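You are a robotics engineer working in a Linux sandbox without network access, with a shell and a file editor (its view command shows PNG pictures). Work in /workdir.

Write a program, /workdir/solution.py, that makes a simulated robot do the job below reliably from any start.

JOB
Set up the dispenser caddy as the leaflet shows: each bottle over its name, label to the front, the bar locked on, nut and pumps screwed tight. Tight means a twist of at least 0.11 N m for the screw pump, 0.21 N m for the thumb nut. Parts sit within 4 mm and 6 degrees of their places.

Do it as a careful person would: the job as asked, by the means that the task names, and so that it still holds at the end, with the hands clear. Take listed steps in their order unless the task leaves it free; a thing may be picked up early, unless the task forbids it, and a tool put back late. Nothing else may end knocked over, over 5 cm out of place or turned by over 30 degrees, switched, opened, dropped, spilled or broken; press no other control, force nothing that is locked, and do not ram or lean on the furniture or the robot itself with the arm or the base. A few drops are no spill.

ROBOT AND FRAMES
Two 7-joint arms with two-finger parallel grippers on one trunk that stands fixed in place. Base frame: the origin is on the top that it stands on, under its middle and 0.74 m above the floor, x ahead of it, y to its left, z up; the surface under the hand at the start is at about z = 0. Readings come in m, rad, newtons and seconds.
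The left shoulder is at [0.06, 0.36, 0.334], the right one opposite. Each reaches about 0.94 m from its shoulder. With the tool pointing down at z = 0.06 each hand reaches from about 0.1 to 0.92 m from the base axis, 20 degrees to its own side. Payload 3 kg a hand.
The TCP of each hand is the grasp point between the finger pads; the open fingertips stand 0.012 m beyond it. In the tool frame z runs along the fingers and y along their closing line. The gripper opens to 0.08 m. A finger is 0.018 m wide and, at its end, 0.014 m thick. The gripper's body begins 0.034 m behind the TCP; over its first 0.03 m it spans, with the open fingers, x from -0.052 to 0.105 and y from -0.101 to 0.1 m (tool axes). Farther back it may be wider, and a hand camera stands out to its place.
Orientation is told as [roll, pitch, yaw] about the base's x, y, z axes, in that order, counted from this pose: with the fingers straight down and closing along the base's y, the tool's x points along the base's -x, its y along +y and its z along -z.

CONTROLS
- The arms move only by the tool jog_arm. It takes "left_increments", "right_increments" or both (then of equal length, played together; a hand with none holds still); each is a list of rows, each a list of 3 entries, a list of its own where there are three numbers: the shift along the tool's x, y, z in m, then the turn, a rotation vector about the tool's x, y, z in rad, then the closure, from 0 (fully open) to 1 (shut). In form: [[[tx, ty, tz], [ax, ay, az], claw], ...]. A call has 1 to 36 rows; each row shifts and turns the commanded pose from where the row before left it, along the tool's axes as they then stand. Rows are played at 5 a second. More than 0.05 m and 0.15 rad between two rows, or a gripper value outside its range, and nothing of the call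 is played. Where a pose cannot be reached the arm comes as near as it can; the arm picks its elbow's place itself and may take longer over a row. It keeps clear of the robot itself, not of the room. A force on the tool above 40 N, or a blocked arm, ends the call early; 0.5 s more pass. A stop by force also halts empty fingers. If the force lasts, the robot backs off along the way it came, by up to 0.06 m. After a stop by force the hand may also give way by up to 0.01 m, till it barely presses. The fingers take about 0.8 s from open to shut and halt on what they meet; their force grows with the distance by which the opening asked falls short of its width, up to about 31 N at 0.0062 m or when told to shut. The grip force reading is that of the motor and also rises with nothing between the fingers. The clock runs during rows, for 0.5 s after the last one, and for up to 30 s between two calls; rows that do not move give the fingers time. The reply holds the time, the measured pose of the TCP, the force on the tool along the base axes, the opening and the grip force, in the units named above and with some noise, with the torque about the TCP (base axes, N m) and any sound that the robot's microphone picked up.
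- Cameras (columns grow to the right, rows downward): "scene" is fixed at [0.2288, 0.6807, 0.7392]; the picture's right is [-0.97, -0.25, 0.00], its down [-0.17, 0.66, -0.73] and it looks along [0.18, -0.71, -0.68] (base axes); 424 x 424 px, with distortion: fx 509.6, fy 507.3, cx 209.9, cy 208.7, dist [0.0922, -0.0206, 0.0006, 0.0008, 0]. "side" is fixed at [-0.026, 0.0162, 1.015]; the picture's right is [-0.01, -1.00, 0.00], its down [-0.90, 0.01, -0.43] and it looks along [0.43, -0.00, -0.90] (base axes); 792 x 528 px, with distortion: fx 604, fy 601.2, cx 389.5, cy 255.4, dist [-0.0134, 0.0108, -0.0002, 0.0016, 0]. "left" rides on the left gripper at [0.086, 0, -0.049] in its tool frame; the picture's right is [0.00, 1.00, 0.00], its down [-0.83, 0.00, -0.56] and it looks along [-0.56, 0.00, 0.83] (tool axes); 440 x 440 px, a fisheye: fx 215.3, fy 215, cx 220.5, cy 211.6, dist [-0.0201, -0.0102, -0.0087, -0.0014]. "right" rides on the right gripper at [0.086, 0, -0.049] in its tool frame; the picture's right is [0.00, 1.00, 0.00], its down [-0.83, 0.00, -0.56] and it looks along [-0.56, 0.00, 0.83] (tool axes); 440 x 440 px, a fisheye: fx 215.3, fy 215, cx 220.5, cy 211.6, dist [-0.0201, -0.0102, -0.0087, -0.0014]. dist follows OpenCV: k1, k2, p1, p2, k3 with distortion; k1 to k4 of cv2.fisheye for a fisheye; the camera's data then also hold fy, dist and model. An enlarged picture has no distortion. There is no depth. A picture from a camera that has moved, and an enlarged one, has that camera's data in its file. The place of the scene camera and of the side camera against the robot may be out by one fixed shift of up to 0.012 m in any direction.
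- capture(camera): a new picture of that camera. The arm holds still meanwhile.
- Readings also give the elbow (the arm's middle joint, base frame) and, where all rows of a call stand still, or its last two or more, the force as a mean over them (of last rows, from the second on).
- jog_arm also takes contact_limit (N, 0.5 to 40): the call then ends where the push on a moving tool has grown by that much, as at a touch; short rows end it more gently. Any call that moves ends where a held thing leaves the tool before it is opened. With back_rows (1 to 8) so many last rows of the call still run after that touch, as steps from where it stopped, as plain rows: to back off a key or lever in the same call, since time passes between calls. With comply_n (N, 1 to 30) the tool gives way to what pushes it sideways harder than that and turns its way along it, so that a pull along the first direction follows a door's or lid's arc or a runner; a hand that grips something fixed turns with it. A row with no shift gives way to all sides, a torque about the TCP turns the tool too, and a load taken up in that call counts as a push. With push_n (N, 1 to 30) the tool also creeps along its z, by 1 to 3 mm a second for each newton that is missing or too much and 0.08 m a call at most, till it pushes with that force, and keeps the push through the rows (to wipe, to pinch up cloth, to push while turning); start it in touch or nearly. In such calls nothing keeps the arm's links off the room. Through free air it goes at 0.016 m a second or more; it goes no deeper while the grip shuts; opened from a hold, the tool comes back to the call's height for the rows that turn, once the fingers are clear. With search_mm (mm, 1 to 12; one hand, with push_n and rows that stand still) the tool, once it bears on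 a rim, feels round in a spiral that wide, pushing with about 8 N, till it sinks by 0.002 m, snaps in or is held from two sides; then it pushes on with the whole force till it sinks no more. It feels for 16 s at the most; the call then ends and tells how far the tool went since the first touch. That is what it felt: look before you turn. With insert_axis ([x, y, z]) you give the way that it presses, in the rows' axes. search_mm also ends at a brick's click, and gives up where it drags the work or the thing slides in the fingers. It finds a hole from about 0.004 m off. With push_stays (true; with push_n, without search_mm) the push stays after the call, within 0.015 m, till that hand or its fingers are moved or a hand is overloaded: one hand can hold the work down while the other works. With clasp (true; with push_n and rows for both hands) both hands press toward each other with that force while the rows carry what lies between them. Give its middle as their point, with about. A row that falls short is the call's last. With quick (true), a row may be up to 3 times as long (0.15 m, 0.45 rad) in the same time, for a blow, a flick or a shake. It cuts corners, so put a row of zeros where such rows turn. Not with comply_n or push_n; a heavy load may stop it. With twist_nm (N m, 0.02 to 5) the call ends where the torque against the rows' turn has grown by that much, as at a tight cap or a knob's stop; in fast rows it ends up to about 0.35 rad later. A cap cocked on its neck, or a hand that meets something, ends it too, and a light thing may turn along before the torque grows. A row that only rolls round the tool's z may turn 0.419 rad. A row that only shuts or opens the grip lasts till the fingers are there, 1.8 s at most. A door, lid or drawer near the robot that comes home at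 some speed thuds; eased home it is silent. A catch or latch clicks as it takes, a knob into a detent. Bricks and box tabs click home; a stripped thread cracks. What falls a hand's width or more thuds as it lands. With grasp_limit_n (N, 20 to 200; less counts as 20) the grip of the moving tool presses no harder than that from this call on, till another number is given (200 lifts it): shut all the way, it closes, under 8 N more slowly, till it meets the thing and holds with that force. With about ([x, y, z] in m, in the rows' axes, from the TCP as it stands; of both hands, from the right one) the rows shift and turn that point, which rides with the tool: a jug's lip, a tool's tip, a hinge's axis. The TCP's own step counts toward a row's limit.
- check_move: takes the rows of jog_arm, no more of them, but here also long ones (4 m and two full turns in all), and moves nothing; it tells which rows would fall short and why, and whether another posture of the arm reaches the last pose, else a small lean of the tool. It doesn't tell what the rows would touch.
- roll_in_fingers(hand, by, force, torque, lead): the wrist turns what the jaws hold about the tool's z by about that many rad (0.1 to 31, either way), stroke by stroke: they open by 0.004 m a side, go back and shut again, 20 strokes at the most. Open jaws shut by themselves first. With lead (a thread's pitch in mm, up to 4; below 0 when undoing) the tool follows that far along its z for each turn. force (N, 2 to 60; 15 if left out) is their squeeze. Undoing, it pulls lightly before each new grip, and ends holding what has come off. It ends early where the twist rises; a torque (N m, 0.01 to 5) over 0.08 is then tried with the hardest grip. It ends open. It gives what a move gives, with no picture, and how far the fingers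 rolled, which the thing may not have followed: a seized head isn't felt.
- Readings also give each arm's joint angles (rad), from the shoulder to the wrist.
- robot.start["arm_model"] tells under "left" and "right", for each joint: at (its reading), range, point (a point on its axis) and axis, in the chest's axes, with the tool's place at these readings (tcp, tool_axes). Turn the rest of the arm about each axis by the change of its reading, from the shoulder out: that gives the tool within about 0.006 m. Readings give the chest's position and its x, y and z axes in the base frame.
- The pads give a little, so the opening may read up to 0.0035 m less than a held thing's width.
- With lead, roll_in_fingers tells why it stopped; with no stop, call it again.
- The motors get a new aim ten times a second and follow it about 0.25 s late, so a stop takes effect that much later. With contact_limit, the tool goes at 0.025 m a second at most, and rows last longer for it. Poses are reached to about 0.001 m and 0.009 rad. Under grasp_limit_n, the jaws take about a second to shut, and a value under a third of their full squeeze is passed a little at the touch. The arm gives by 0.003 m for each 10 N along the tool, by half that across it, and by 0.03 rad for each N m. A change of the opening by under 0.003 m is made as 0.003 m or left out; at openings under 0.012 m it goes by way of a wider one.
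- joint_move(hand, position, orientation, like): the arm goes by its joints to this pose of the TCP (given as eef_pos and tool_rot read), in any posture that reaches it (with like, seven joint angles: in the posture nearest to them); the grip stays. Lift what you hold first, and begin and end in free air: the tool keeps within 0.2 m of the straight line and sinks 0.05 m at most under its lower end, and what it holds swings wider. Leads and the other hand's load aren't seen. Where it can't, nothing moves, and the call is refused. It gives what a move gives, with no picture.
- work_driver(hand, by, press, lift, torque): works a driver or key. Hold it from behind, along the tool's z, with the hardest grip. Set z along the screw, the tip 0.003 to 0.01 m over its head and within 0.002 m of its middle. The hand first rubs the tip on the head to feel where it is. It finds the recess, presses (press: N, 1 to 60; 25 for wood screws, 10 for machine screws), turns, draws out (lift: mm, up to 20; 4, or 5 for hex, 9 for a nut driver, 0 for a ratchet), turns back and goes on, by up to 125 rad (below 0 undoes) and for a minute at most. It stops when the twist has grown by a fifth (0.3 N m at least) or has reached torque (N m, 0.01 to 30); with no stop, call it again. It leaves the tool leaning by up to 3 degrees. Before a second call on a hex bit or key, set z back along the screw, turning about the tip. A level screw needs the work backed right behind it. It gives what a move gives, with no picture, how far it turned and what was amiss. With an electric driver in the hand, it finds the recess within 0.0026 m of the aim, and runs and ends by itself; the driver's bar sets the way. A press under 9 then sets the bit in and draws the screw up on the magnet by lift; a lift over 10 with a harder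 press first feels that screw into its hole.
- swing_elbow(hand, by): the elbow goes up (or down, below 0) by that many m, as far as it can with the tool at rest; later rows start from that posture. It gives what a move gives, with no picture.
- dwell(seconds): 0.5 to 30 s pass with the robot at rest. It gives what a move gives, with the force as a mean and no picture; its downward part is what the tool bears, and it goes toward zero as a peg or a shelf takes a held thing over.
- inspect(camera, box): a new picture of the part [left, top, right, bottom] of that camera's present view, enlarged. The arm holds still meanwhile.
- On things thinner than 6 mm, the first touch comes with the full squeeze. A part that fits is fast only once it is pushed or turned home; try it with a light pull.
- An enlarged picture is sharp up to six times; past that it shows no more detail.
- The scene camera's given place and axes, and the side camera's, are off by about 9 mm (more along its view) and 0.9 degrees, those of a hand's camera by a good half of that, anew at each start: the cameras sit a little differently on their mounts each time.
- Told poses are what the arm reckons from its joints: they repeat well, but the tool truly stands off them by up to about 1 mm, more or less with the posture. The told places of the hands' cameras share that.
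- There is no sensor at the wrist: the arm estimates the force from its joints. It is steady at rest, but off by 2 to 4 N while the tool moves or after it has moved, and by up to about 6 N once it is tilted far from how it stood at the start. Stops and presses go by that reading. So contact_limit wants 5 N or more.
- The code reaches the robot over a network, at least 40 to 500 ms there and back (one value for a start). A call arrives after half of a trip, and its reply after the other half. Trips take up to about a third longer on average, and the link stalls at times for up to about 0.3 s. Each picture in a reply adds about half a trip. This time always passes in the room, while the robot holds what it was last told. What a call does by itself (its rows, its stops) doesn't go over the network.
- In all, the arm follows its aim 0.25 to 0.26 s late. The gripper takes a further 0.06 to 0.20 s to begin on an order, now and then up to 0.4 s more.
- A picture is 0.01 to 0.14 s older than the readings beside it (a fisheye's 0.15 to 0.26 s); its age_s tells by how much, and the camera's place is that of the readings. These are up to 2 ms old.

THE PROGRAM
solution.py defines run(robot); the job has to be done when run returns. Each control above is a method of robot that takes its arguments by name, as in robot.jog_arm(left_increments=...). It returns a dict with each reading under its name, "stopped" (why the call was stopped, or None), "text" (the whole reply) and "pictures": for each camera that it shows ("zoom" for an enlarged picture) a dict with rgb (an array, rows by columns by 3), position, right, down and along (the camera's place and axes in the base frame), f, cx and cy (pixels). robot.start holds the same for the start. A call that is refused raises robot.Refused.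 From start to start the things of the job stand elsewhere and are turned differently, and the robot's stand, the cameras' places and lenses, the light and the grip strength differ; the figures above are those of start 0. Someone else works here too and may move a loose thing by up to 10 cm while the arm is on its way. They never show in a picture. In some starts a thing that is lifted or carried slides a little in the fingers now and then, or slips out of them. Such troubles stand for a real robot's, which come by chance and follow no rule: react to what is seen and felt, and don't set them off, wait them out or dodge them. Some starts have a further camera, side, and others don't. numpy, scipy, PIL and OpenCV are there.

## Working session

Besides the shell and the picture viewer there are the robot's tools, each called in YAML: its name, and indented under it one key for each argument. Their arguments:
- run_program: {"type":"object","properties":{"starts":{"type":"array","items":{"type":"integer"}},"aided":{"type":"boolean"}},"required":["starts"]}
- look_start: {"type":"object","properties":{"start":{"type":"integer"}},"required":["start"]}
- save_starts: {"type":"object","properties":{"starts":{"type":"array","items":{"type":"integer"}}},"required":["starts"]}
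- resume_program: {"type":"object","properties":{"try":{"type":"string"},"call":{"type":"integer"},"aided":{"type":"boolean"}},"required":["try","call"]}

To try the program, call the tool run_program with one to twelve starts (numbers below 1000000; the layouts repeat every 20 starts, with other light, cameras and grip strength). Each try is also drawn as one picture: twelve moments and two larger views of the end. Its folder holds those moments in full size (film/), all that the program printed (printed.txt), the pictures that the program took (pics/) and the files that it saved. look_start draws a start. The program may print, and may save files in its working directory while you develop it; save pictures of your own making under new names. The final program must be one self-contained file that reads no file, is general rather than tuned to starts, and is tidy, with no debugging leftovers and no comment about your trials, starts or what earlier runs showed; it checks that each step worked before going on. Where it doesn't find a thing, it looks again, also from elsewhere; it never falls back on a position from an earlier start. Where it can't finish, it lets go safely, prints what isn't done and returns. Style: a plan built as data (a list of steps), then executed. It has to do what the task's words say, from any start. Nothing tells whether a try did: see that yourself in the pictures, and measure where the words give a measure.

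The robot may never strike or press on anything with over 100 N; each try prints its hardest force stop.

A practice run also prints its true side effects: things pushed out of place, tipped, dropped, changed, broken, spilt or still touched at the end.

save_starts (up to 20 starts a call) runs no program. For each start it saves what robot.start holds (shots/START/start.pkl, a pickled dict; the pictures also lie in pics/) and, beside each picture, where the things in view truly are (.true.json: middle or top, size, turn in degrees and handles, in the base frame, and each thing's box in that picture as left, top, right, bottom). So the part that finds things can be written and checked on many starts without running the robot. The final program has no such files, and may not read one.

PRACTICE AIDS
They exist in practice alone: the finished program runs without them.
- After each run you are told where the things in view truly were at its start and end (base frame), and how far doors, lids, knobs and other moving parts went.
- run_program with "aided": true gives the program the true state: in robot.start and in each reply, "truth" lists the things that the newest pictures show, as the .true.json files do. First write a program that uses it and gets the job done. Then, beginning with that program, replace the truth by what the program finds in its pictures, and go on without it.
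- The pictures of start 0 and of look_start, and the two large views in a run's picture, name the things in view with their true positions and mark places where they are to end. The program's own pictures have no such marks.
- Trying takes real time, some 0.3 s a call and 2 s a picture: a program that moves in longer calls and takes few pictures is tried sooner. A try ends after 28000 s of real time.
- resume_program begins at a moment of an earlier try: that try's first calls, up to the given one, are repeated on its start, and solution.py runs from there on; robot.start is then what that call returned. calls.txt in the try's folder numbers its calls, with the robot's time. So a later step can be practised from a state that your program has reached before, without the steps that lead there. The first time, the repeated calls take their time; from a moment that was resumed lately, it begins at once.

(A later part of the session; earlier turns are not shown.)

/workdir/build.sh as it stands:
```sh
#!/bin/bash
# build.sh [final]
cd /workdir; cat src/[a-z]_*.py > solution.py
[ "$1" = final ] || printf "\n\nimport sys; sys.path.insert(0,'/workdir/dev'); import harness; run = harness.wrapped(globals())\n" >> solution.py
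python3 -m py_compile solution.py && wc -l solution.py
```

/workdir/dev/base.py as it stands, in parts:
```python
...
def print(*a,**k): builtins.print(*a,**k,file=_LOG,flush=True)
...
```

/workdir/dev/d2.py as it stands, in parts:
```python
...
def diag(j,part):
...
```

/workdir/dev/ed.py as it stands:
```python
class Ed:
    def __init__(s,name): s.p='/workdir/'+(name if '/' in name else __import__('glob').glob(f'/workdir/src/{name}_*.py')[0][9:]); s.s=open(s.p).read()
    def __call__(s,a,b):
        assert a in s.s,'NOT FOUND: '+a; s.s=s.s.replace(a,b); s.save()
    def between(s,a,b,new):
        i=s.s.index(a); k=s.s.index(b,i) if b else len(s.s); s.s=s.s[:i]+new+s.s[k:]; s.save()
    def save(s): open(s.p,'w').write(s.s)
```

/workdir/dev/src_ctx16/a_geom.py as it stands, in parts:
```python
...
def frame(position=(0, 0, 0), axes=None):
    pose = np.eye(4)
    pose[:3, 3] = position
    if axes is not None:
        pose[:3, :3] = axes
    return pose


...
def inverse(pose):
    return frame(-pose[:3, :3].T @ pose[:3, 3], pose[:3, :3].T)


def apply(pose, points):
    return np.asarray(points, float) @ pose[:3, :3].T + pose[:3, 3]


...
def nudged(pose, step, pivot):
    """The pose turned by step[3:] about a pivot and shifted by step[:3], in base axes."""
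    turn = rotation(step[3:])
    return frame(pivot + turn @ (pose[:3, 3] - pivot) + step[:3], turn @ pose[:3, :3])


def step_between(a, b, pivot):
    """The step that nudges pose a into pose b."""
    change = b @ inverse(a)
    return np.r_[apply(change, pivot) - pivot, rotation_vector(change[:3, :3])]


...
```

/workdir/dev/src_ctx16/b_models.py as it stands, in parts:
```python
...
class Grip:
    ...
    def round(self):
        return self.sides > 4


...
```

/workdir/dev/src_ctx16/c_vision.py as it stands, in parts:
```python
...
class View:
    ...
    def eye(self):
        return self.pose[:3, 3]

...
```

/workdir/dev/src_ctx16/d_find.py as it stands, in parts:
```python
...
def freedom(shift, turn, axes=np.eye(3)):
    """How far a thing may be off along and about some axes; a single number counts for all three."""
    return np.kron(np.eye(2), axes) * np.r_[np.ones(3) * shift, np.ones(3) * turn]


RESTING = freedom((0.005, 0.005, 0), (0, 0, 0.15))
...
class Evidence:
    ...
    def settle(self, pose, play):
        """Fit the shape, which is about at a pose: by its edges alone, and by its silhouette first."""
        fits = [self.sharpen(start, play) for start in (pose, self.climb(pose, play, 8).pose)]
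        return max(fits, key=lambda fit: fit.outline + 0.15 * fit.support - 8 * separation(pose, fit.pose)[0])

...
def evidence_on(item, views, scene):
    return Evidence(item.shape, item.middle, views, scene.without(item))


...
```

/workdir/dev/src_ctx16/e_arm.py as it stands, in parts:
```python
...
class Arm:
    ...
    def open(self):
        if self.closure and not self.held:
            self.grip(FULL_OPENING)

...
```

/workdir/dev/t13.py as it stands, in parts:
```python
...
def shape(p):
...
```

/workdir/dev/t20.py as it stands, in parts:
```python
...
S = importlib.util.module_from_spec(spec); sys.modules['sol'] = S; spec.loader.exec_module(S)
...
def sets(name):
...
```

```bash
cd /workdir/dev; export OMP_NUM_THREADS=1
cat > cal_a.py <<'EOF'
def calibrate(camera, item, views, scene):
    def unpack(values):
        return nudged(frame(), values[:6], 0 * Z), nudged(start, np.r_[values[6:8], 0, 0, 0, values[8]], start[:3, 3])

    def misfits(values):
        error, pose = unpack(values)
        return [step_between(pose, told @ error @ seen, apply(pose, item.shape.middle)) for told, seen, _ in sightings]

    def residuals(values):
        weighted = [weight @ misfit for (_, _, weight), misfit in zip(sightings, misfits(values))]
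        return np.concatenate(weighted + [values[:6] / np.repeat((0.005, 0.01), 3)])

    for _ in range(3):
        for play in [RESTING] + [freedom(size, 0.01 + 2.5 * size) for size in (0.008, 0.008, 0.004, 0.002, 0.002)]:
            start, sightings = item.pose, []
            fits = [evidence_on(item, [view], scene).settle(start, play) for view in views]
            for view, fit in zip(views, fits):
                doubt = np.linalg.inv(fit.information + np.eye(6)) + np.diag(np.repeat((0.0005, 0.003), 3) ** 2)
                if play is RESTING:
                    doubt += np.diag(np.repeat((0.002, 0.03), 3) ** 2)
                sightings.append((view.told, inverse(view.pose) @ fit.pose, np.linalg.inv(np.linalg.cholesky(doubt))))
            values = least_squares(residuals, np.zeros(9), x_scale=0.01, loss='soft_l1').x
            camera.error, item.pose = unpack(values)
        worst = max(np.linalg.norm(misfit[:3]) for misfit in misfits(values))
        if worst < 0.002 and np.mean([fit.outline for fit in fits]) > 0.65:
            return worst
    return 1
EOF
cat > t21.py <<'EOF'
"""t21.py VARIANTS N RUN... : calibration with injected mount errors"""
import sys; sys.path.insert(0,'/workdir/dev')
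from t20 import *
fns = {}
old = S.calibrate
for v in sys.argv[1].split(','):
    if v != 'old': exec(open(f'/workdir/dev/cal_{v}.py').read(), vars(S))
    fns[v] = old if v == 'old' else S.calibrate
for name in sys.argv[3:]:
    for q, (close, caddy, scene) in enumerate(sets(name)):
        if q > 1: break
        cam = close[0].camera; p0 = caddy.pose
        old(cam, caddy, close, scene); old(cam, caddy, close, scene) if '206' in name else 0
        true, good = cam.error, caddy.pose
        allv = close + [v.detail for v in close]
        poses = [v.pose for v in allv]
        rng = np.random.default_rng(int(name.split('start')[1]) * 2 + q)
        for k in range(int(sys.argv[2])):
            inj = rng.normal(size=6) * (0.005, 0.005, 0.006, 0.012, 0.012, 0.008); inj[2] += rng.choice((-1, 1)) * 0.016
            E = S.nudged(S.frame(), inj, 0 * S.Z)
            for v, p in zip(allv, poses): v.told = p @ S.inverse(E)
            out = []
            for label, fn in fns.items():
                cam.error, caddy.pose = S.frame(), p0
                t0 = time.process_time(); r = fn(cam, caddy, close, scene)
                d = S.step_between(E, cam.error, 0 * S.Z)
                out.append(f'{label}: {1000*r:6.1f} off {1000*np.linalg.norm(d[:3]):4.1f} {1000*np.linalg.norm(d[3:]):4.1f} {time.process_time()-t0:2.0f}s')
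            print(name, close[0].side[0], np.round(1000 * inj).astype(int), ' | '.join(out), flush=True)
        caddy.pose = good
EOF
timeout 570 python3 t21.py old,a 2 060_start206 060_start200 060_start203 047_start64 060_start207 060_start209
```

```text
060_start206 r [ -5   0  18 -22  -4  -4] old:    0.9 off  0.3  0.9  6s | a:    0.9 off  0.2  0.8  6s
060_start206 r [ -1   1  17  31 -10   2] old:    2.2 off  7.3 11.2  6s | a:    0.9 off  1.0  6.4  6s
060_start206 l [  6  -7  12 -15  27   6] old:    1.0 off  0.7  3.7  6s | a:    1.0 off  0.6  3.3  6s
060_start206 l [  4  -2 -16 -24  -5  -1] old:    0.9 off  0.3  1.5  6s | a:    1.0 off  0.3  1.5  6s
060_start200 r [ -4 -10  26   2 -15  -3] old:    5.4 off 13.1 17.9  5s | a:    0.9 off  0.3  1.2  4s
060_start200 r [ -8  -7 -13  -8  14  -3] old:    1.1 off  0.7  5.3  5s | a:    1.2 off  0.5  3.4  5s
060_start200 l [ -4   1  21 -12  -6 -13] old:    8.5 off 11.0 13.1  5s | a:    0.9 off  0.5  2.8  5s
060_start200 l [ 6  3 16 19  3 -4] old:    5.0 off 11.7 24.8  5s | a:    0.9 off  0.3  1.7  4s
060_start203 r [  8  -5  12 -17 -16  13] old:    1.0 off  3.0 18.6  4s | a:    1.0 off  2.9 18.3  4s
060_start203 r [  1  -3  20  10 -13   2] old:   12.1 off 18.0 25.5  5s | a:    1.0 off  1.6  9.6  6s
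060_start203 l [  2   0  22 -11  10  -1] old:    2.3 off  5.7 16.8  6s | a:    1.3 off  0.7  4.5  5s
060_start203 l [  3  -2  18 -17  10   6] old:    1.5 off  0.7  3.2  5s | a:    1.0 off  0.6  3.2  5s
047_start64 r [  2  -8 -21   7  18  -2] old:    0.9 off  1.3  8.5  4s | a:    0.8 off  1.3  8.4  5s
047_start64 r [ 6 -1 20 16 21  2] old:   11.8 off 17.1 44.0  6s | a:    0.9 off  0.9  4.3  6s
047_start64 l [  0  -9 -18  -3   7  -3] old:    0.8 off  1.0  7.4  6s | a:    0.8 off  1.0  7.4  6s
047_start64 l [-4 -4 20 10 22  3] old:    0.8 off  1.9 10.9  6s | a:    0.9 off  1.9 11.1  5s
060_start207 r [-7 -4 -9 -1 10 14] old:    1.1 off  0.3  1.2  6s | a:    1.1 off  0.3  1.1  6s
060_start207 r [-6 -8 19 -9  3  9] old:    1.1 off  0.3  1.8  6s | a:    1.1 off  0.5  2.2  6s
060_start207 l [  0   7 -23  10  -8 -12] old:    0.8 off  0.5  2.2  5s | a:    0.7 off  0.5  2.2  5s
060_start207 l [ 1 -5  9 11  0  2] old:    0.7 off  0.6  3.3  5s | a:    0.7 off  0.5  3.1  5s
060_start209 r [ -4  -6 -22   8  -4  -2] old:    0.7 off  0.4  1.7  6s | a:    0.7 off  0.4  1.9  6s
060_start209 r [-4 -7 15 10  0 -2] old:    0.7 off  0.3  1.3  6s | a:    0.6 off  0.1  0.9  6s
060_start209 l [-4 -1 -8  5  3 10] old:    1.2 off  0.2  3.4  5s | a:    1.2 off  0.2  3.4  5s
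060_start209 l [  6  -4 -19  -6  15 -10] old:    1.1 off  1.4 10.2  5s | a:    1.1 off  1.5 10.2  5s
```

```bash
cd /workdir/dev; cat > /tmp/e.py <<'EOF'
from ed import Ed
d, e, g = Ed('d'), Ed('e'), Ed('g')
d('''    for play in [RESTING] + [freedom(0.004, 0.02)] * 3 + [freedom(0.002, 0.015)] * 2:
        start, sightings = item.pose, []
        for view in views:
            fit = evidence_on(item, [view], scene).settle(start, play)
            doubt''', '''    plays = [RESTING] + [freedom(shift, 0.01 + 2.5 * shift) for shift in (0.008, 0.008, 0.004, 0.002, 0.002)]
    for play in plays * 3:
        start, sightings = item.pose, []
        fits = [evidence_on(item, [view], scene).settle(start, play) for view in views]
        for view, fit in zip(views, fits):
            doubt''')
d('''        camera.error, item.pose = unpack(values)
''', '''        camera.error, item.pose = unpack(values)
        if play is plays[-1] and np.mean([fit.outline for fit in fits]) > 0.7:
            break
''')
e('lean > 1.05', 'lean > 1.09')
g('[self.leaflet])) > 0.002:', '[self.leaflet])) > 0.0025:')
EOF
PYTHONPATH=. python3 /tmp/e.py; cd ..; diff -r src dev/src_ctx16; ./build.sh final; cp solution.py /tmp/cand.py; cp dev/final_v2.py solution.py; cd dev; export OMP_NUM_THREADS=1; SOL=/tmp/cand.py timeout 500 python3 t20.py old 060_start206 049_start100 049_start104 060_start210; cat runsim.sh
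```

```text
diff -r src/d_find.py dev/src_ctx16/d_find.py
268,269c268
<     plays = [RESTING] + [freedom(shift, 0.01 + 2.5 * shift) for shift in (0.008, 0.008, 0.004, 0.002, 0.002)]
<     for play in plays * 3:
---
>     for play in [RESTING] + [freedom(0.004, 0.02)] * 3 + [freedom(0.002, 0.015)] * 2:
271,272c270,271
<         fits = [evidence_on(item, [view], scene).settle(start, play) for view in views]
<         for view, fit in zip(views, fits):
---
>         for view in views:
>             fit = evidence_on(item, [view], scene).settle(start, play)
279,280d277
<         if play is plays[-1] and np.mean([fit.outline for fit in fits]) > 0.7:
<             break
diff -r src/e_arm.py dev/src_ctx16/e_arm.py
188c188
<         if twist > 2.6 or lean > 1.09 or not 0.18 < span < 0.715:
---
>         if twist > 2.6 or lean > 1.05 or not 0.18 < span < 0.715:
diff -r src/g_job.py dev/src_ctx16/g_job.py
449c449
<             if calibrate(arm.camera, self.caddy, close, Scene(robot_body() + [self.leaflet])) > 0.0025:
---
>             if calibrate(arm.camera, self.caddy, close, Scene(robot_body() + [self.leaflet])) > 0.002:
2342 solution.py
060_start206 r 28 misfit 0.98 outline 0.86 0.80 err [ 3.7 -0.4 -7.9  0.4 -0.2 -8.5] caddy [375.4  -0.9] 6s
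060_start206 l 74 misfit 1.03 outline 0.87 0.81 err [ 7.   1.8 20.2 10.7  1.3  0.9] caddy [376.1  -1.6] 6s
060_start206 r 133 misfit 0.97 outline 0.86 0.80 err [ 3.5 -0.2 -7.8  0.9  0.1 -7.8] caddy [375.5  -0.8] 6s
060_start206 l 176 misfit 0.93 outline 0.87 0.82 err [ 7.1  1.8 20.2 11.   1.   0.8] caddy [376.2  -1.5] 6s
060_start206 r 232 misfit 0.85 outline 0.85 0.80 err [ 3.3 -0.2 -7.9  0.8  0.8 -8.2] caddy [375.5  -0.8] 6s
060_start206 l 273 misfit 1.05 outline 0.87 0.81 err [ 7.   1.8 20.2 10.8  0.8  1.5] caddy [376.2  -1.5] 5s
049_start100 r 31 misfit 1.51 outline 0.87 0.83 err [ 2.3 -1.2  6.3  1.8 -1.9 -2.1] caddy [432.2  70.9] 5s
049_start100 l 73 misfit 1.53 outline 0.86 0.83 err [ 1.3  2.7 -9.8  5.   0.6  1.9] caddy [432.4  70.9] 5s
049_start104 r 29 misfit 0.98 outline 0.86 0.80 err [-1.5 -2.9 -0.7 18.3 -5.3 -0.1] caddy [326.1  64.9] 7s
049_start104 l 73 misfit 1.22 outline 0.76 0.72 err [-1.   5.1  0.5  5.8  5.7  6.9] caddy [326.6  63.6] 7s
export OMP_NUM_THREADS=1; cd /workdir/dev; M=$1; (timeout 570 python3 sim.py $M 13 1 2 3 4 10 11 12 14 0 > /tmp/s1.txt 2>&1 & timeout 570 python3 sim.py $M 5 6 7 8 9 15 16 17 18 19 > /tmp/s2.txt 2>&1; wait); cat /tmp/s1.txt /tmp/s2.txt | cut -c1-330
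```

```bash
cd /workdir; ./build.sh; cd dev; (SG=1 ./runsim.sh > /tmp/sim_all.txt 2>&1 &) ; sleep 575; cat /tmp/s1.txt /tmp/s2.txt | cut -c1-250
```

```text
2345 solution.py
13 OK 30s calls 410 wall 0.14 sham:l30>cadd30 cond:r30>cadd30 body:r15>cadd15 bar:r15>cadd15 nut:r15>cadd15rrrrrrrrrrrrrrr pump:r0>cadd0rrrrr pump:r0>cadd0rrrrr pump:r0>cadd0rrrrr
1 OK 60s calls 478 wall 0.10 sham:l45>TABLE45 sham:l15>cadd15 cond:l45>cadd45 body:l0>cadd0 [1.5] bar:l0>cadd0 nut:l0>cadd0lllllllllllllll pump:r15>cadd15rllll pump:l0>cadd0lllll pump:r30/TUBE>TABLE16 pump:r45>pump45 pump:r0>cadd0rrrrr
2 OK 78s calls 484 wall 0.09 sham:l45>cadd45 cond:l45(48s)>TABLE45 cond:l30>TABLE60 cond:l0>cadd0 body:r15>cadd15 bar:r0>cadd0 nut:l0>cadd0lllllllllllllll pump:r15>cadd15rllll pump:r0>cadd0rrrrr pump:r30>cadd60rrrrr
3 OK 41s calls 459 wall 0.12 sham:l30>TABLE30 sham:l15>cadd15 cond:r15>cadd15 body:l15>cadd15 bar:l15>cadd15 nut:l15>cadd15lllllllllllllll pump:l15>cadd15lllll pump:l0>cadd0lllll pump:r30>pump60 pump:r0>cadd0rrrrr
4 OK 51s calls 470 wall 0.09 sham:l45>TABLE45 sham:l15>cadd15 cond:r15>cadd15 body:l15>cadd15 bar:r15>cadd15 nut:r15>cadd15rrrrrrrrrrrrrrr pump:r15>cadd15rrrrr pump:r15>cadd15rllll [2.0] pump:r30/LEN>TABLE30 pump:r45>cadd45rrrrr
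10 OK 47s calls 501 wall 0.01 sham:l15>cadd15 cond:r30>cadd30 body:l15>cadd15 bar:r0>TABLE0 bar:r0>cadd0 nut:l30>cadd30rrrrrrrrrrrrrrr pump:r15>cadd15rrrrr pump:r0>cadd0lllll pump:r45>pump45 pump:r0>cadd0lllll
11 OK 36s calls 467 wall 0.10 sham:l30>cadd30 cond:l45>TABLE45 cond:l0>cadd0 body:l30>cadd30 [1.5] bar:r0>cadd0 nut:l15>cadd15lllllllllllllll pump:r15>cadd15rllll pump:r15>cadd15rllll pump:r45>pump45 pump:r15>cadd15rrrrr
12 OK 29s calls 425 wall 0.15 sham:l15>cadd15 [1.7] cond:l30>cadd30 body:l15>cadd15 bar:r0>cadd0 nut:l15>cadd15lllllllllllllll pump:r15>cadd15rrrrr pump:r0>cadd0rrrrr pump:r0>cadd0rrrrr
14 OK 39s calls 439 wall 0.08 sham:l0>cadd0 cond:l30>cadd30 body:l0>cadd0 bar:l0>cadd0 nut:l15>cadd15lllllllllllllll pump:r15>cadd15rllll pump:r15>cadd15rrrrr [1.5] pump:r15/LEN>TABLE15 pump:r45>cadd45rrrrr
0 OK 52s calls 484 wall 0.11 sham:l0>cadd0 cond:r30>cadd30 body:l0>cadd0 [1.5] bar:l0>cadd0 nut:l15>cadd15lllllllllllllll pump:r0>cadd0rllll pump:r30>pump60 pump:r0>cadd0rllll [1.7] pump:l30/LEN>TABLE30 pump:r45>cadd45rrrrr
5 OK 35s calls 417 wall 0.10 sham:l0>cadd0 cond:l30>cadd30 body:l0>cadd0 bar:l15>cadd15 nut:l0>cadd0lllllllllllllll pump:l0>cadd0lllll pump:l0>cadd0lllll pump:r45>cadd45rllll
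6 OK 49s calls 463 wall 0.06 sham:r30>cadd30 cond:l30>cadd30 body:l0>cadd0 bar:l0>cadd0 nut:l15>cadd15lllllllllllllll pump:r15>cadd15rllll pump:r15>cadd15rrrrr pump:r15>TABLE20 pump:r45>pump45 pump:r15>cadd15rrrrr
7 OK 33s calls 459 wall 0.13 sham:l45>cadd45 cond:r15>cadd15 body:r0>cadd0 bar:l15>cadd15 nut:r45>cadd45rrrrrrrrrrrrrrr pump:r45>cadd45rllll pump:r45>cadd45rrrrr [2.3] pump:r30/TUBE>TABLE30 pump:r45>cadd45rrrrr
8 OK 28s calls 440 wall 0.07 sham:l15>cadd15 cond:l15>cadd15 body:l0>cadd0 bar:l0>cadd0 nut:r30>cadd30rrrrrrrrrrrrrrr pump:r0>cadd0rrrrr pump:r0>cadd0rrrrr pump:r45>pump45 pump:r0>cadd0rrrrr
9 OK 21s calls 419 wall 0.12 sham:l30>cadd30 cond:r15>cadd15 body:r15>cadd15 bar:r15>cadd15 nut:l15>cadd15lllllllllllllll pump:r15>cadd15rrrrr pump:r15>cadd15rrrrr pump:r15>cadd15rrrrr
15 OK 29s calls 432 wall 0.06 sham:l30>cadd30 cond:r15>cadd15 body:r0>cadd0 bar:r0>cadd0 [1.9] nut:r15>cadd15rrrrrrrrrrrrrrr pump:r15>cadd15rllll pump:r0>cadd0rllll pump:r45>cadd45rrrrr
16 OK 64s calls 477 wall 0.11 sham:l45>cadd45 cond:l30>cadd30 body:l0>cadd0 [1.5] bar:l0>TABLE0 bar:l0>cadd0 nut:l15>cadd15lllllllllllllll pump:r15>cadd15rrrrr pump:r15>cadd15rrrrr [2.0] pump:r30(23s)/LEN>TABLE44 pump:r45>pump45 pump:r0>cadd0lllll
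17 OK 34s calls 445 wall 0.05 sham:l45>TABLE45 sham:l0>cadd0 cond:l45>cadd45 body:l15>cadd15 bar:l15>cadd15 nut:l15>cadd15lllllllllllllll pump:r15>cadd15rllll pump:l0>cadd0lllll pump:r45>cadd45rllll
18 OK 26s calls 422 wall 0.06 sham:l0>cadd0 cond:r15>cadd15 body:l0>cadd0 bar:l0>cadd0 nut:r15>cadd15rrrrrrrrrrrrrrr pump:r0>cadd0rrrrr pump:r0>cadd0rrrrr pump:r0>cadd0rrrrr
19 OK 51s calls 428 wall 0.09 sham:l30>cadd30 cond:r15>cadd15 body:l0>cadd0 bar:l0>cadd0 FINE nut:l15>cadd15lllllllllllllll pump:r15>cadd15rllll pump:r15>cadd15rrrrr pump:r45>cadd45rrrrr
```

```bash
cd /workdir; ls dev/extra.py 2>/dev/null; ./build.sh final; cp solution.py dev/final_v3.py; cp -r src dev/src_ctx17; cmp solution.py /tmp/cand.py && echo same; python3 -m pyflakes solution.py 2>/dev/null; awk 'length>121' solution.py | wc -l; grep -nE "open\(.*['\"]|pickle|truth|import os|/workdir" solution.py
```

```text
2342 solution.py
same
0
```

run_program:
  starts: [212,213,214,215,216,217,218,219,221,222,223,226]
  aided: false

```text
start 212: the program ran to its end; ended at 2097 s after 1220 calls; force stops 0; side effects: none; picture: runs/061_start212/film.png
truly, at the start (base frame, m): dispenser caddy middle [0.417, 0.049, 0.059], turned 69.0 degrees; shampoo bottle middle [0.387, 0.375, 0.056], turned -67.0 degrees; conditioner bottle middle [0.272, 0.252, 0.056], turned -115.0 degrees; body wash bottle middle [0.352, 0.302, 0.056], turned -96.0 degrees; locking bar middle [0.253, 0.057, 0.015], turned -104.0 degrees; screw pump middle [0.432, -0.201, 0.076], turned -106.0 degrees; screw pump middle [0.423, -0.265, 0.076], turned -98.0 degrees; screw pump middle [0.414, -0.33, 0.076], turned -90.0 degrees; thumb nut middle [0.179, -0.112, 0.011], turned -113.0 degrees;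 leaflet middle [0.625, -0.007, 0.133], turned -93.0 degrees; pump stand middle [0.432, -0.267, 0.047], turned -98.0 degrees; bar rest middle [0.252, 0.052, 0.006], turned -104.0 degrees
truly, at the end (base frame, m): dispenser caddy middle [0.412, 0.052, 0.059], turned 71.0 degrees; shampoo bottle middle [0.381, -0.038, 0.064], turned 70.0 degrees; conditioner bottle middle [0.403, 0.028, 0.064], turned 69.0 degrees; body wash bottle middle [0.426, 0.094, 0.064], turned 69.0 degrees; locking bar middle [0.412, 0.056, 0.101], turned 71.0 degrees; screw pump middle [0.412, 0.025, 0.09], turned 73.0 degrees; screw pump middle [0.39, -0.042, 0.09], turned 69.0 degrees; screw pump middle [0.435, 0.091, 0.09], turned 73.0 degrees; thumb nut middle [0.448, 0.159, 0.115], turned -58.0 degrees
done: find the things on the table
done: stand the shampoo over its name, label to the front
done: stand the conditioner over its name, label to the front
done: stand the body wash over its name, label to the front
done: lay the bar over the necks and the stud
done: screw the nut tight
done: screw a pump tight on the shampoo
done: screw a pump tight on the conditioner
done: screw a pump tight on the body wash
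done: check the finished caddy

start 213: the program ran to its end; ended at 2156 s after 1368 calls; force stops 0; side effects: none; picture: runs/061_start213/film.png
truly, at the start (base frame, m): dispenser caddy middle [0.4, 0.004, 0.059], turned -120.0 degrees; shampoo bottle middle [0.317, 0.402, 0.056], turned -1.0 degrees; conditioner bottle middle [0.214, 0.265, 0.056], turned -105.0 degrees; body wash bottle middle [0.288, 0.292, 0.056], turned -12.0 degrees; locking bar middle [0.227, 0.097, 0.015], turned -101.0 degrees; screw pump middle [0.494, -0.188, 0.076], turned -99.0 degrees; screw pump middle [0.492, -0.254, 0.076], turned -91.0 degrees; screw pump middle [0.491, -0.319, 0.076], turned -83.0 degrees; thumb nut middle [0.304, -0.215, 0.011], turned -64.0 degrees; pump stand middle [0.501, -0.254, 0.047], turned -91.0 degrees; leaflet middle [0.619, 0.115, 0.133], turned -88.0 degrees
truly, at the end (base frame, m): dispenser caddy middle [0.397, 0.002, 0.059], turned -119.0 degrees; shampoo bottle middle [0.443, 0.087, 0.064], turned -121.0 degrees; conditioner bottle middle [0.41, 0.025, 0.064], turned -121.0 degrees; body wash bottle middle [0.376, -0.036, 0.064], turned -121.0 degrees; locking bar middle [0.396, -0.001, 0.101], turned -119.0 degrees; screw pump middle [0.368, -0.032, 0.09], turned -118.0 degrees; screw pump middle [0.402, 0.03, 0.09], turned -118.0 degrees; screw pump middle [0.435, 0.091, 0.09], turned -119.0 degrees; thumb nut middle [0.344, -0.096, 0.115], turned -125.0 degrees
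done: find the things on the table
done: stand the shampoo over its name, label to the front
trouble: the conditioner bottle has slipped
done: stand the body wash over its name, label to the front
done: stand the conditioner over its name, label to the front
done: lay the bar over the necks and the stud
trouble: the nut has slipped
done: screw the nut tight
done: screw a pump tight on the shampoo
done: screw a pump tight on the conditioner
done: screw a pump tight on the body wash
done: check the finished caddy

start 214: the program ran to its end; ended at 2457 s after 1283 calls; force stops 0; side effects: none; picture: runs/061_start214/film.png
truly, at the start (base frame, m): dispenser caddy middle [0.385, 0.04, 0.059], turned -87.0 degrees; shampoo bottle middle [0.404, 0.334, 0.056], turned 159.0 degrees; conditioner bottle middle [0.312, 0.24, 0.056], turned -94.0 degrees; body wash bottle middle [0.461, 0.234, 0.056], turned 137.0 degrees; locking bar middle [0.246, 0.017, 0.015], turned -105.0 degrees; screw pump middle [0.389, -0.214, 0.076], turned -86.0 degrees; screw pump middle [0.403, -0.278, 0.076], turned -78.0 degrees; screw pump middle [0.443, -0.376, 0.013], turned 108.0 degrees; thumb nut middle [0.261, -0.147, 0.011], turned -90.0 degrees; leaflet middle [0.627, 0.096, 0.133], turned -85.0 degrees; pump stand middle [0.412, -0.276, 0.047], turned -78.0 degrees; bar rest middle [0.244, 0.011, 0.006], turned -105.0 degrees
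truly, at the end (base frame, m): dispenser caddy middle [0.382, 0.041, 0.059], turned -85.0 degrees; shampoo bottle middle [0.374, 0.136, 0.064], turned -87.0 degrees; conditioner bottle middle [0.38, 0.067, 0.064], turned -87.0 degrees; body wash bottle middle [0.385, -0.003, 0.064], turned -87.0 degrees; locking bar middle [0.383, 0.038, 0.101], turned -85.0 degrees; screw pump middle [0.37, 0.066, 0.09], turned -84.0 degrees; screw pump middle [0.365, 0.136, 0.09], turned -85.0 degrees; screw pump middle [0.377, -0.005, 0.09], turned -77.0 degrees; thumb nut middle [0.391, -0.071, 0.115], turned -41.0 degrees
done: find the things on the table
done: stand the shampoo over its name, label to the front
done: stand the conditioner over its name, label to the front
done: stand the body wash over its name, label to the front
done: lay the bar over the necks and the stud
done: screw the nut tight
done: screw a pump tight on the shampoo
done: screw a pump tight on the conditioner
done: screw a pump tight on the body wash
done: check the finished caddy

start 215: the program ran to its end; ended at 2382 s after 1178 calls; force stops 0; side effects: none; picture: runs/061_start215/film.png
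truly, at the start (base frame, m): dispenser caddy middle [0.376, 0.051, 0.059], turned -89.0 degrees; shampoo bottle middle [0.299, 0.354, 0.056], turned -105.0 degrees; conditioner bottle middle [0.291, 0.257, 0.056], turned -93.0 degrees; body wash bottle middle [0.487, 0.192, 0.056], turned 174.0 degrees; locking bar middle [0.21, 0.017, 0.015], turned -85.0 degrees; screw pump middle [0.407, -0.213, 0.076], turned -88.0 degrees; screw pump middle [0.418, -0.277, 0.076], turned -80.0 degrees; screw pump middle [0.43, -0.397, 0.011], turned 43.0 degrees; thumb nut middle [0.298, -0.22, 0.011], turned 152.0 degrees; leaflet middle [0.652, 0.092, 0.133], turned -91.0 degrees; pump stand middle [0.427, -0.276, 0.047], turned -80.0 degrees
truly, at the end (base frame, m): dispenser caddy middle [0.375, 0.051, 0.059], turned -89.0 degrees; shampoo bottle middle [0.373, 0.147, 0.064], turned -91.0 degrees; conditioner bottle middle [0.375, 0.077, 0.064], turned -91.0 degrees; body wash bottle middle [0.376, 0.007, 0.064], turned -91.0 degrees; locking bar middle [0.375, 0.048, 0.101], turned -89.0 degrees; screw pump middle [0.364, 0.147, 0.09], turned -89.0 degrees; screw pump middle [0.365, 0.076, 0.09], turned -87.0 degrees; screw pump middle [0.367, 0.007, 0.09], turned -91.0 degrees; thumb nut middle [0.377, -0.061, 0.115], turned -15.0 degrees
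done: find the things on the table
done: stand the shampoo over its name, label to the front
done: stand the conditioner over its name, label to the front
done: stand the body wash over its name, label to the front
done: lay the bar over the necks and the stud
done: screw the nut tight
done: screw a pump tight on the shampoo
done: screw a pump tight on the conditioner
done: screw a pump tight on the body wash
done: check the finished caddy

start 216: the program ran to its end; ended at 2052 s after 1310 calls; force stops 0; side effects: none; picture: runs/061_start216/film.png
truly, at the start (base frame, m): dispenser caddy middle [0.376, 0.046, 0.059], turned 98.0 degrees; shampoo bottle middle [0.266, 0.395, 0.056], turned 161.0 degrees; conditioner bottle middle [0.324, 0.276, 0.056], turned -44.0 degrees; body wash bottle middle [0.446, 0.233, 0.056], turned -85.0 degrees; locking bar middle [0.226, 0.115, 0.015], turned -81.0 degrees; screw pump middle [0.374, -0.221, 0.076], turned -71.0 degrees; screw pump middle [0.404, -0.279, 0.076], turned -63.0 degrees; screw pump middle [0.472, -0.403, 0.011], turned -77.0 degrees; thumb nut middle [0.268, -0.119, 0.011], turned -107.0 degrees; leaflet middle [0.597, 0.093, 0.133], turned -86.0 degrees; pump stand middle [0.412, -0.275, 0.047], turned -63.0 degrees
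truly, at the end (base frame, m): dispenser caddy middle [0.375, 0.046, 0.059], turned 98.0 degrees; shampoo bottle middle [0.388, -0.049, 0.064], turned 97.0 degrees; conditioner bottle middle [0.379, 0.02, 0.064], turned 96.0 degrees; body wash bottle middle [0.369, 0.09, 0.064], turned 96.0 degrees; locking bar middle [0.374, 0.05, 0.101], turned 98.0 degrees; screw pump middle [0.397, -0.047, 0.09], turned 100.0 degrees; screw pump middle [0.388, 0.022, 0.09], turned 98.0 degrees; screw pump middle [0.378, 0.091, 0.09], turned 100.0 degrees; thumb nut middle [0.359, 0.157, 0.115], turned 178.0 degrees
done: find the things on the table
done: stand the shampoo over its name, label to the front
done: stand the conditioner over its name, label to the front
done: stand the body wash over its name, label to the front
done: lay the bar over the necks and the stud
done: screw the nut tight
done: screw a pump tight on the shampoo
done: screw a pump tight on the conditioner
done: screw a pump tight on the body wash
done: check the finished caddy

start 217: the program ran to its end; ended at 2438 s after 1550 calls; force stops 0; side effects: none; picture: runs/061_start217/film.png
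truly, at the start (base frame, m): dispenser caddy middle [0.393, 0.112, 0.059], turned -109.0 degrees; shampoo bottle middle [0.226, 0.433, 0.056], turned 112.0 degrees; conditioner bottle middle [0.219, 0.324, 0.056], turned -34.0 degrees; body wash bottle middle [0.38, 0.308, 0.056], turned -57.0 degrees; locking bar middle [0.216, 0.104, 0.015], turned -87.0 degrees; screw pump middle [0.395, -0.114, 0.075], turned 164.0 degrees; screw pump middle [0.367, -0.218, 0.076], turned -99.0 degrees; screw pump middle [0.351, -0.34, 0.011], turned 14.0 degrees; thumb nut middle [0.267, -0.09, 0.011], turned 177.0 degrees; leaflet middle [0.634, 0.07, 0.133], turned -84.0 degrees; pump stand middle [0.376, -0.219, 0.047], turned -99.0 degrees; bar rest middle [0.216, 0.098, 0.006], turned -87.0 degrees
truly, at the end (base frame, m): dispenser caddy middle [0.393, 0.107, 0.059], turned -108.0 degrees; shampoo bottle middle [0.423, 0.198, 0.064], turned -111.0 degrees; conditioner bottle middle [0.401, 0.132, 0.064], turned -111.0 degrees; body wash bottle middle [0.379, 0.065, 0.064], turned -110.0 degrees; locking bar middle [0.392, 0.104, 0.101], turned -109.0 degrees; screw pump middle [0.37, 0.068, 0.09], turned -108.0 degrees; screw pump middle [0.415, 0.201, 0.09], turned -106.0 degrees; screw pump middle [0.392, 0.134, 0.09], turned -107.0 degrees; thumb nut middle [0.357, 0.001, 0.115], turned 49.0 degrees
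done: find the things on the table
done: stand the shampoo over its name, label to the front
done: stand the conditioner over its name, label to the front
done: stand the body wash over its name, label to the front
done: lay the bar over the necks and the stud
trouble: the nut has slipped
done: screw the nut tight
done: screw a pump tight on the shampoo
trouble: the fingers met something on their way to the pump
trouble: the fingers met something on their way to the pump
done: screw a pump tight on the conditioner
done: screw a pump tight on the body wash
done: check the finished caddy

start 218: the program ran to its end; ended at 2222 s after 1188 calls; force stops 0; side effects: none; picture: runs/061_start218/film.png
truly, at the start (base frame, m): dispenser caddy middle [0.419, 0.016, 0.059], turned -105.0 degrees; shampoo bottle middle [0.432, 0.36, 0.056], turned -91.0 degrees; conditioner bottle middle [0.255, 0.238, 0.056], turned -69.0 degrees; body wash bottle middle [0.442, 0.254, 0.056], turned 14.0 degrees; locking bar middle [0.234, 0.008, 0.015], turned -82.0 degrees; screw pump middle [0.412, -0.209, 0.076], turned -75.0 degrees; screw pump middle [0.438, -0.269, 0.076], turned -67.0 degrees; screw pump middle [0.464, -0.329, 0.076], turned -59.0 degrees; thumb nut middle [0.298, -0.212, 0.011], turned -126.0 degrees; leaflet middle [0.622, 0.185, 0.133], turned -86.0 degrees; pump stand middle [0.446, -0.266, 0.047], turned -67.0 degrees
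truly, at the end (base frame, m): dispenser caddy middle [0.414, 0.007, 0.059], turned -106.0 degrees; shampoo bottle middle [0.44, 0.1, 0.064], turned -108.0 degrees; conditioner bottle middle [0.422, 0.032, 0.064], turned -108.0 degrees; body wash bottle middle [0.403, -0.035, 0.064], turned -108.0 degrees; locking bar middle [0.414, 0.005, 0.101], turned -106.0 degrees; screw pump middle [0.431, 0.102, 0.09], turned -104.0 degrees; screw pump middle [0.413, 0.035, 0.09], turned -104.0 degrees; screw pump middle [0.394, -0.033, 0.09], turned -104.0 degrees; thumb nut middle [0.384, -0.101, 0.115], turned -13.0 degrees
done: find the things on the table
done: stand the shampoo over its name, label to the front
done: stand the conditioner over its name, label to the front
done: stand the body wash over its name, label to the front
done: lay the bar over the necks and the stud
done: screw the nut tight
done: screw a pump tight on the shampoo
done: screw a pump tight on the conditioner
done: screw a pump tight on the body wash
done: check the finished caddy

start 219: the program ran to its end; ended at 2367 s after 1385 calls; force stops 0; side effects: none; picture: runs/061_start219/film.png
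truly, at the start (base frame, m): dispenser caddy middle [0.35, -0.019, 0.059], turned -111.0 degrees; shampoo bottle middle [0.265, 0.422, 0.056], turned 102.0 degrees; conditioner bottle middle [0.158, 0.201, 0.056], turned -71.0 degrees; body wash bottle middle [0.393, 0.194, 0.056], turned -122.0 degrees; locking bar middle [0.165, -0.014, 0.015], turned -61.0 degrees; screw pump middle [0.327, -0.256, 0.076], turned -83.0 degrees; screw pump middle [0.344, -0.319, 0.076], turned -75.0 degrees; screw pump middle [0.371, -0.416, 0.011], turned 63.0 degrees; thumb nut middle [0.211, -0.263, 0.011], turned -102.0 degrees; leaflet middle [0.572, 0.0, 0.133], turned -90.0 degrees; pump stand middle [0.353, -0.316, 0.047], turned -75.0 degrees
truly, at the end (base frame, m): dispenser caddy middle [0.349, -0.02, 0.059], turned -111.0 degrees; shampoo bottle middle [0.383, 0.07, 0.064], turned -113.0 degrees; conditioner bottle middle [0.358, 0.004, 0.064], turned -113.0 degrees; body wash bottle middle [0.334, -0.061, 0.064], turned -113.0 degrees; locking bar middle [0.349, -0.023, 0.101], turned -111.0 degrees; screw pump middle [0.35, 0.007, 0.09], turned -110.0 degrees; screw pump middle [0.375, 0.073, 0.09], turned -110.0 degrees; screw pump middle [0.325, -0.058, 0.09], turned -113.0 degrees; thumb nut middle [0.309, -0.125, 0.115], turned 155.0 degrees
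done: find the things on the table
done: stand the shampoo over its name, label to the front
trouble: the conditioner bottle has slipped
done: stand the body wash over its name, label to the front
done: stand the conditioner over its name, label to the front
done: lay the bar over the necks and the stud
done: screw the nut tight
done: screw a pump tight on the shampoo
done: screw a pump tight on the conditioner
done: screw a pump tight on the body wash
done: check the finished caddy

start 221: the program ran to its end; ended at 2693 s after 1317 calls; force stops 0; side effects: none; picture: runs/061_start221/film.png
truly, at the start (base frame, m): dispenser caddy middle [0.357, 0.076, 0.059], turned -84.0 degrees; shampoo bottle middle [0.23, 0.44, 0.056], turned 95.0 degrees; conditioner bottle middle [0.205, 0.284, 0.056], turned -25.0 degrees; body wash bottle middle [0.372, 0.269, 0.056], turned -107.0 degrees; locking bar middle [0.26, 0.023, 0.015], turned -96.0 degrees; screw pump middle [0.434, -0.148, 0.076], turned -122.0 degrees; screw pump middle [0.407, -0.208, 0.076], turned -114.0 degrees; screw pump middle [0.368, -0.369, 0.011], turned -81.0 degrees; thumb nut middle [0.192, -0.057, 0.011], turned -75.0 degrees; leaflet middle [0.612, 0.164, 0.133], turned -82.0 degrees; pump stand middle [0.415, -0.211, 0.047], turned -114.0 degrees
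truly, at the end (base frame, m): dispenser caddy middle [0.357, 0.075, 0.059], turned -84.0 degrees; shampoo bottle middle [0.347, 0.171, 0.064], turned -86.0 degrees; conditioner bottle middle [0.354, 0.101, 0.064], turned -86.0 degrees; body wash bottle middle [0.362, 0.032, 0.064], turned -86.0 degrees; locking bar middle [0.357, 0.071, 0.101], turned -84.0 degrees; screw pump middle [0.345, 0.1, 0.09], turned -83.0 degrees; screw pump middle [0.338, 0.17, 0.09], turned -83.0 degrees; screw pump middle [0.353, 0.03, 0.09], turned -83.0 degrees; thumb nut middle [0.369, -0.036, 0.115], turned 113.0 degrees
done: find the things on the table
done: stand the shampoo over its name, label to the front
done: stand the conditioner over its name, label to the front
done: stand the body wash over its name, label to the front
done: lay the bar over the necks and the stud
done: screw the nut tight
done: screw a pump tight on the shampoo
done: screw a pump tight on the conditioner
done: screw a pump tight on the body wash
done: check the finished caddy

start 222: the program ran to its end; ended at 2065 s after 1283 calls; force stops 0; side effects: none; picture: runs/061_start222/film.png
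truly, at the start (base frame, m): dispenser caddy middle [0.432, 0.065, 0.059], turned -101.0 degrees; shampoo bottle middle [0.244, 0.395, 0.056], turned -9.0 degrees; conditioner bottle middle [0.159, 0.255, 0.056], turned 132.0 degrees; body wash bottle middle [0.332, 0.253, 0.056], turned -97.0 degrees; locking bar middle [0.262, 0.017, 0.015], turned -77.0 degrees; screw pump middle [0.367, -0.148, 0.076], turned -94.0 degrees; screw pump middle [0.372, -0.213, 0.076], turned -86.0 degrees; screw pump middle [0.393, -0.402, 0.011], turned -5.0 degrees; thumb nut middle [0.259, -0.173, 0.011], turned -114.0 degrees; leaflet middle [0.643, 0.074, 0.133], turned -89.0 degrees; pump stand middle [0.381, -0.213, 0.047], turned -86.0 degrees
truly, at the end (base frame, m): dispenser caddy middle [0.432, 0.063, 0.059], turned -101.0 degrees; shampoo bottle middle [0.449, 0.157, 0.064], turned -103.0 degrees; conditioner bottle middle [0.436, 0.088, 0.064], turned -103.0 degrees; body wash bottle middle [0.423, 0.02, 0.064], turned -103.0 degrees; locking bar middle [0.431, 0.06, 0.101], turned -101.0 degrees; screw pump middle [0.427, 0.09, 0.09], turned -99.0 degrees; screw pump middle [0.44, 0.159, 0.09], turned -100.0 degrees; screw pump middle [0.414, 0.021, 0.09], turned -99.0 degrees; thumb nut middle [0.411, -0.047, 0.115], turned 66.0 degrees
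done: find the things on the table
done: stand the shampoo over its name, label to the front
done: stand the conditioner over its name, label to the front
done: stand the body wash over its name, label to the front
done: lay the bar over the necks and the stud
done: screw the nut tight
done: screw a pump tight on the shampoo
done: screw a pump tight on the conditioner
done: screw a pump tight on the body wash
done: check the finished caddy

start 223: the program ran to its end; ended at 2489 s after 1309 calls; force stops 0; side effects: none; picture: runs/061_start223/film.png
truly, at the start (base frame, m): dispenser caddy middle [0.404, 0.12, 0.059], turned -77.0 degrees; shampoo bottle middle [0.289, 0.412, 0.056], turned -163.0 degrees; conditioner bottle middle [0.234, 0.3, 0.056], turned 167.0 degrees; body wash bottle middle [0.369, 0.36, 0.056], turned -96.0 degrees; locking bar middle [0.243, 0.108, 0.015], turned -100.0 degrees; screw pump middle [0.406, -0.147, 0.076], turned -93.0 degrees; screw pump middle [0.411, -0.212, 0.076], turned -85.0 degrees; screw pump middle [0.446, -0.342, 0.011], turned -47.0 degrees; thumb nut middle [0.168, -0.088, 0.011], turned 86.0 degrees; leaflet middle [0.617, 0.202, 0.133], turned -83.0 degrees; pump stand middle [0.42, -0.211, 0.047], turned -85.0 degrees
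truly, at the end (base frame, m): dispenser caddy middle [0.406, 0.123, 0.059], turned -76.0 degrees; shampoo bottle middle [0.383, 0.216, 0.064], turned -78.0 degrees; conditioner bottle middle [0.4, 0.148, 0.064], turned -78.0 degrees; body wash bottle middle [0.417, 0.08, 0.064], turned -78.0 degrees; locking bar middle [0.408, 0.12, 0.101], turned -76.0 degrees; screw pump middle [0.391, 0.148, 0.09], turned -89.0 degrees; screw pump middle [0.374, 0.213, 0.09], turned -75.0 degrees; screw pump middle [0.408, 0.078, 0.09], turned -77.0 degrees; thumb nut middle [0.433, 0.014, 0.115], turned 105.0 degrees
done: find the things on the table
trouble: the shampoo bottle has slipped
done: stand the conditioner over its name, label to the front
done: stand the body wash over its name, label to the front
done: stand the shampoo over its name, label to the front
done: lay the bar over the necks and the stud
done: screw the nut tight
done: screw a pump tight on the shampoo
done: screw a pump tight on the conditioner
done: screw a pump tight on the body wash
done: check the finished caddy

start 226: the program ran to its end; ended at 2103 s after 1365 calls; force stops 0; side effects: none; picture: runs/061_start226/film.png
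truly, at the start (base frame, m): dispenser caddy middle [0.377, -0.001, 0.059], turned -70.0 degrees; shampoo bottle middle [0.158, 0.203, 0.056], turned -115.0 degrees; conditioner bottle middle [0.248, 0.243, 0.056], turned -99.0 degrees; body wash bottle middle [0.376, 0.222, 0.056], turned -132.0 degrees; locking bar middle [0.177, 0.031, 0.015], turned -56.0 degrees; screw pump middle [0.359, -0.192, 0.076], turned -118.0 degrees; screw pump middle [0.337, -0.253, 0.076], turned -110.0 degrees; screw pump middle [0.34, -0.451, 0.011], turned 175.0 degrees; thumb nut middle [0.18, -0.124, 0.011], turned -123.0 degrees; leaflet middle [0.595, 0.059, 0.133], turned -93.0 degrees; pump stand middle [0.346, -0.256, 0.047], turned -110.0 degrees
truly, at the end (base frame, m): dispenser caddy middle [0.376, -0.002, 0.059], turned -71.0 degrees; shampoo bottle middle [0.344, 0.089, 0.064], turned -73.0 degrees; conditioner bottle middle [0.367, 0.023, 0.064], turned -73.0 degrees; body wash bottle middle [0.39, -0.043, 0.064], turned -73.0 degrees; locking bar middle [0.376, -0.005, 0.101], turned -71.0 degrees; screw pump middle [0.336, 0.086, 0.09], turned -69.0 degrees; screw pump middle [0.359, 0.02, 0.09], turned -70.0 degrees; screw pump middle [0.381, -0.046, 0.09], turned -75.0 degrees; thumb nut middle [0.412, -0.108, 0.115], turned -39.0 degrees
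done: find the things on the table
done: stand the shampoo over its name, label to the front
done: stand the conditioner over its name, label to the front
done: stand the body wash over its name, label to the front
done: lay the bar over the necks and the stud
trouble: the nut is not where it was
done: screw the nut tight
done: screw a pump tight on the shampoo
done: screw a pump tight on the conditioner
done: screw a pump tight on the body wash
done: check the finished caddy
```

```bash
cd /workdir; ls start0/pics v | head -60; cat dev/mz.py
```

```text
start0/pics:
000_left.json
000_left.png
000_right.json
000_right.png
000_scene.json
000_scene.png
000_side.json
000_side.png

v:
a.png
b.png
s0.png
s10.png
s14.png
s17.png
s19.png
s2.png
s4.png
s7.png
side0.png
side12.png
side16.png
side4.png
side8.png
import glob,cv2,numpy as np,sys
run='/workdir/runs/'+sys.argv[1]; a,b=map(int,sys.argv[2:4]); kind=sys.argv[4] if len(sys.argv)>4 else 'zoom'; S=int(sys.argv[5]) if len(sys.argv)>5 else 200; W=1800//S
T={int(l.split()[0]):float(l.split()[1]) for l in open(run+'/calls.txt')}
ims=[]
for n,p in sorted((int(p.split('/')[-1].split('_')[0]),p) for p in glob.glob(run+'/pics/*.png')):
    if a<=n<=b and (kind=='all' or ('zoom' in p)==(kind=='zoom')):
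        im=cv2.resize(cv2.imread(p),(S,S),interpolation=cv2.INTER_AREA); cv2.putText(im,f'{n} {T.get(n,0):.0f}s',(3,14),0,.45,(0,255,255),1); ims.append(im)
print(len(ims))
while len(ims)%W: ims.append(ims[0]*0)
cv2.imwrite('/workdir/dev/v/a.png',np.vstack([np.hstack(ims[i:i+W]) for i in range(0,len(ims),W)]))
```

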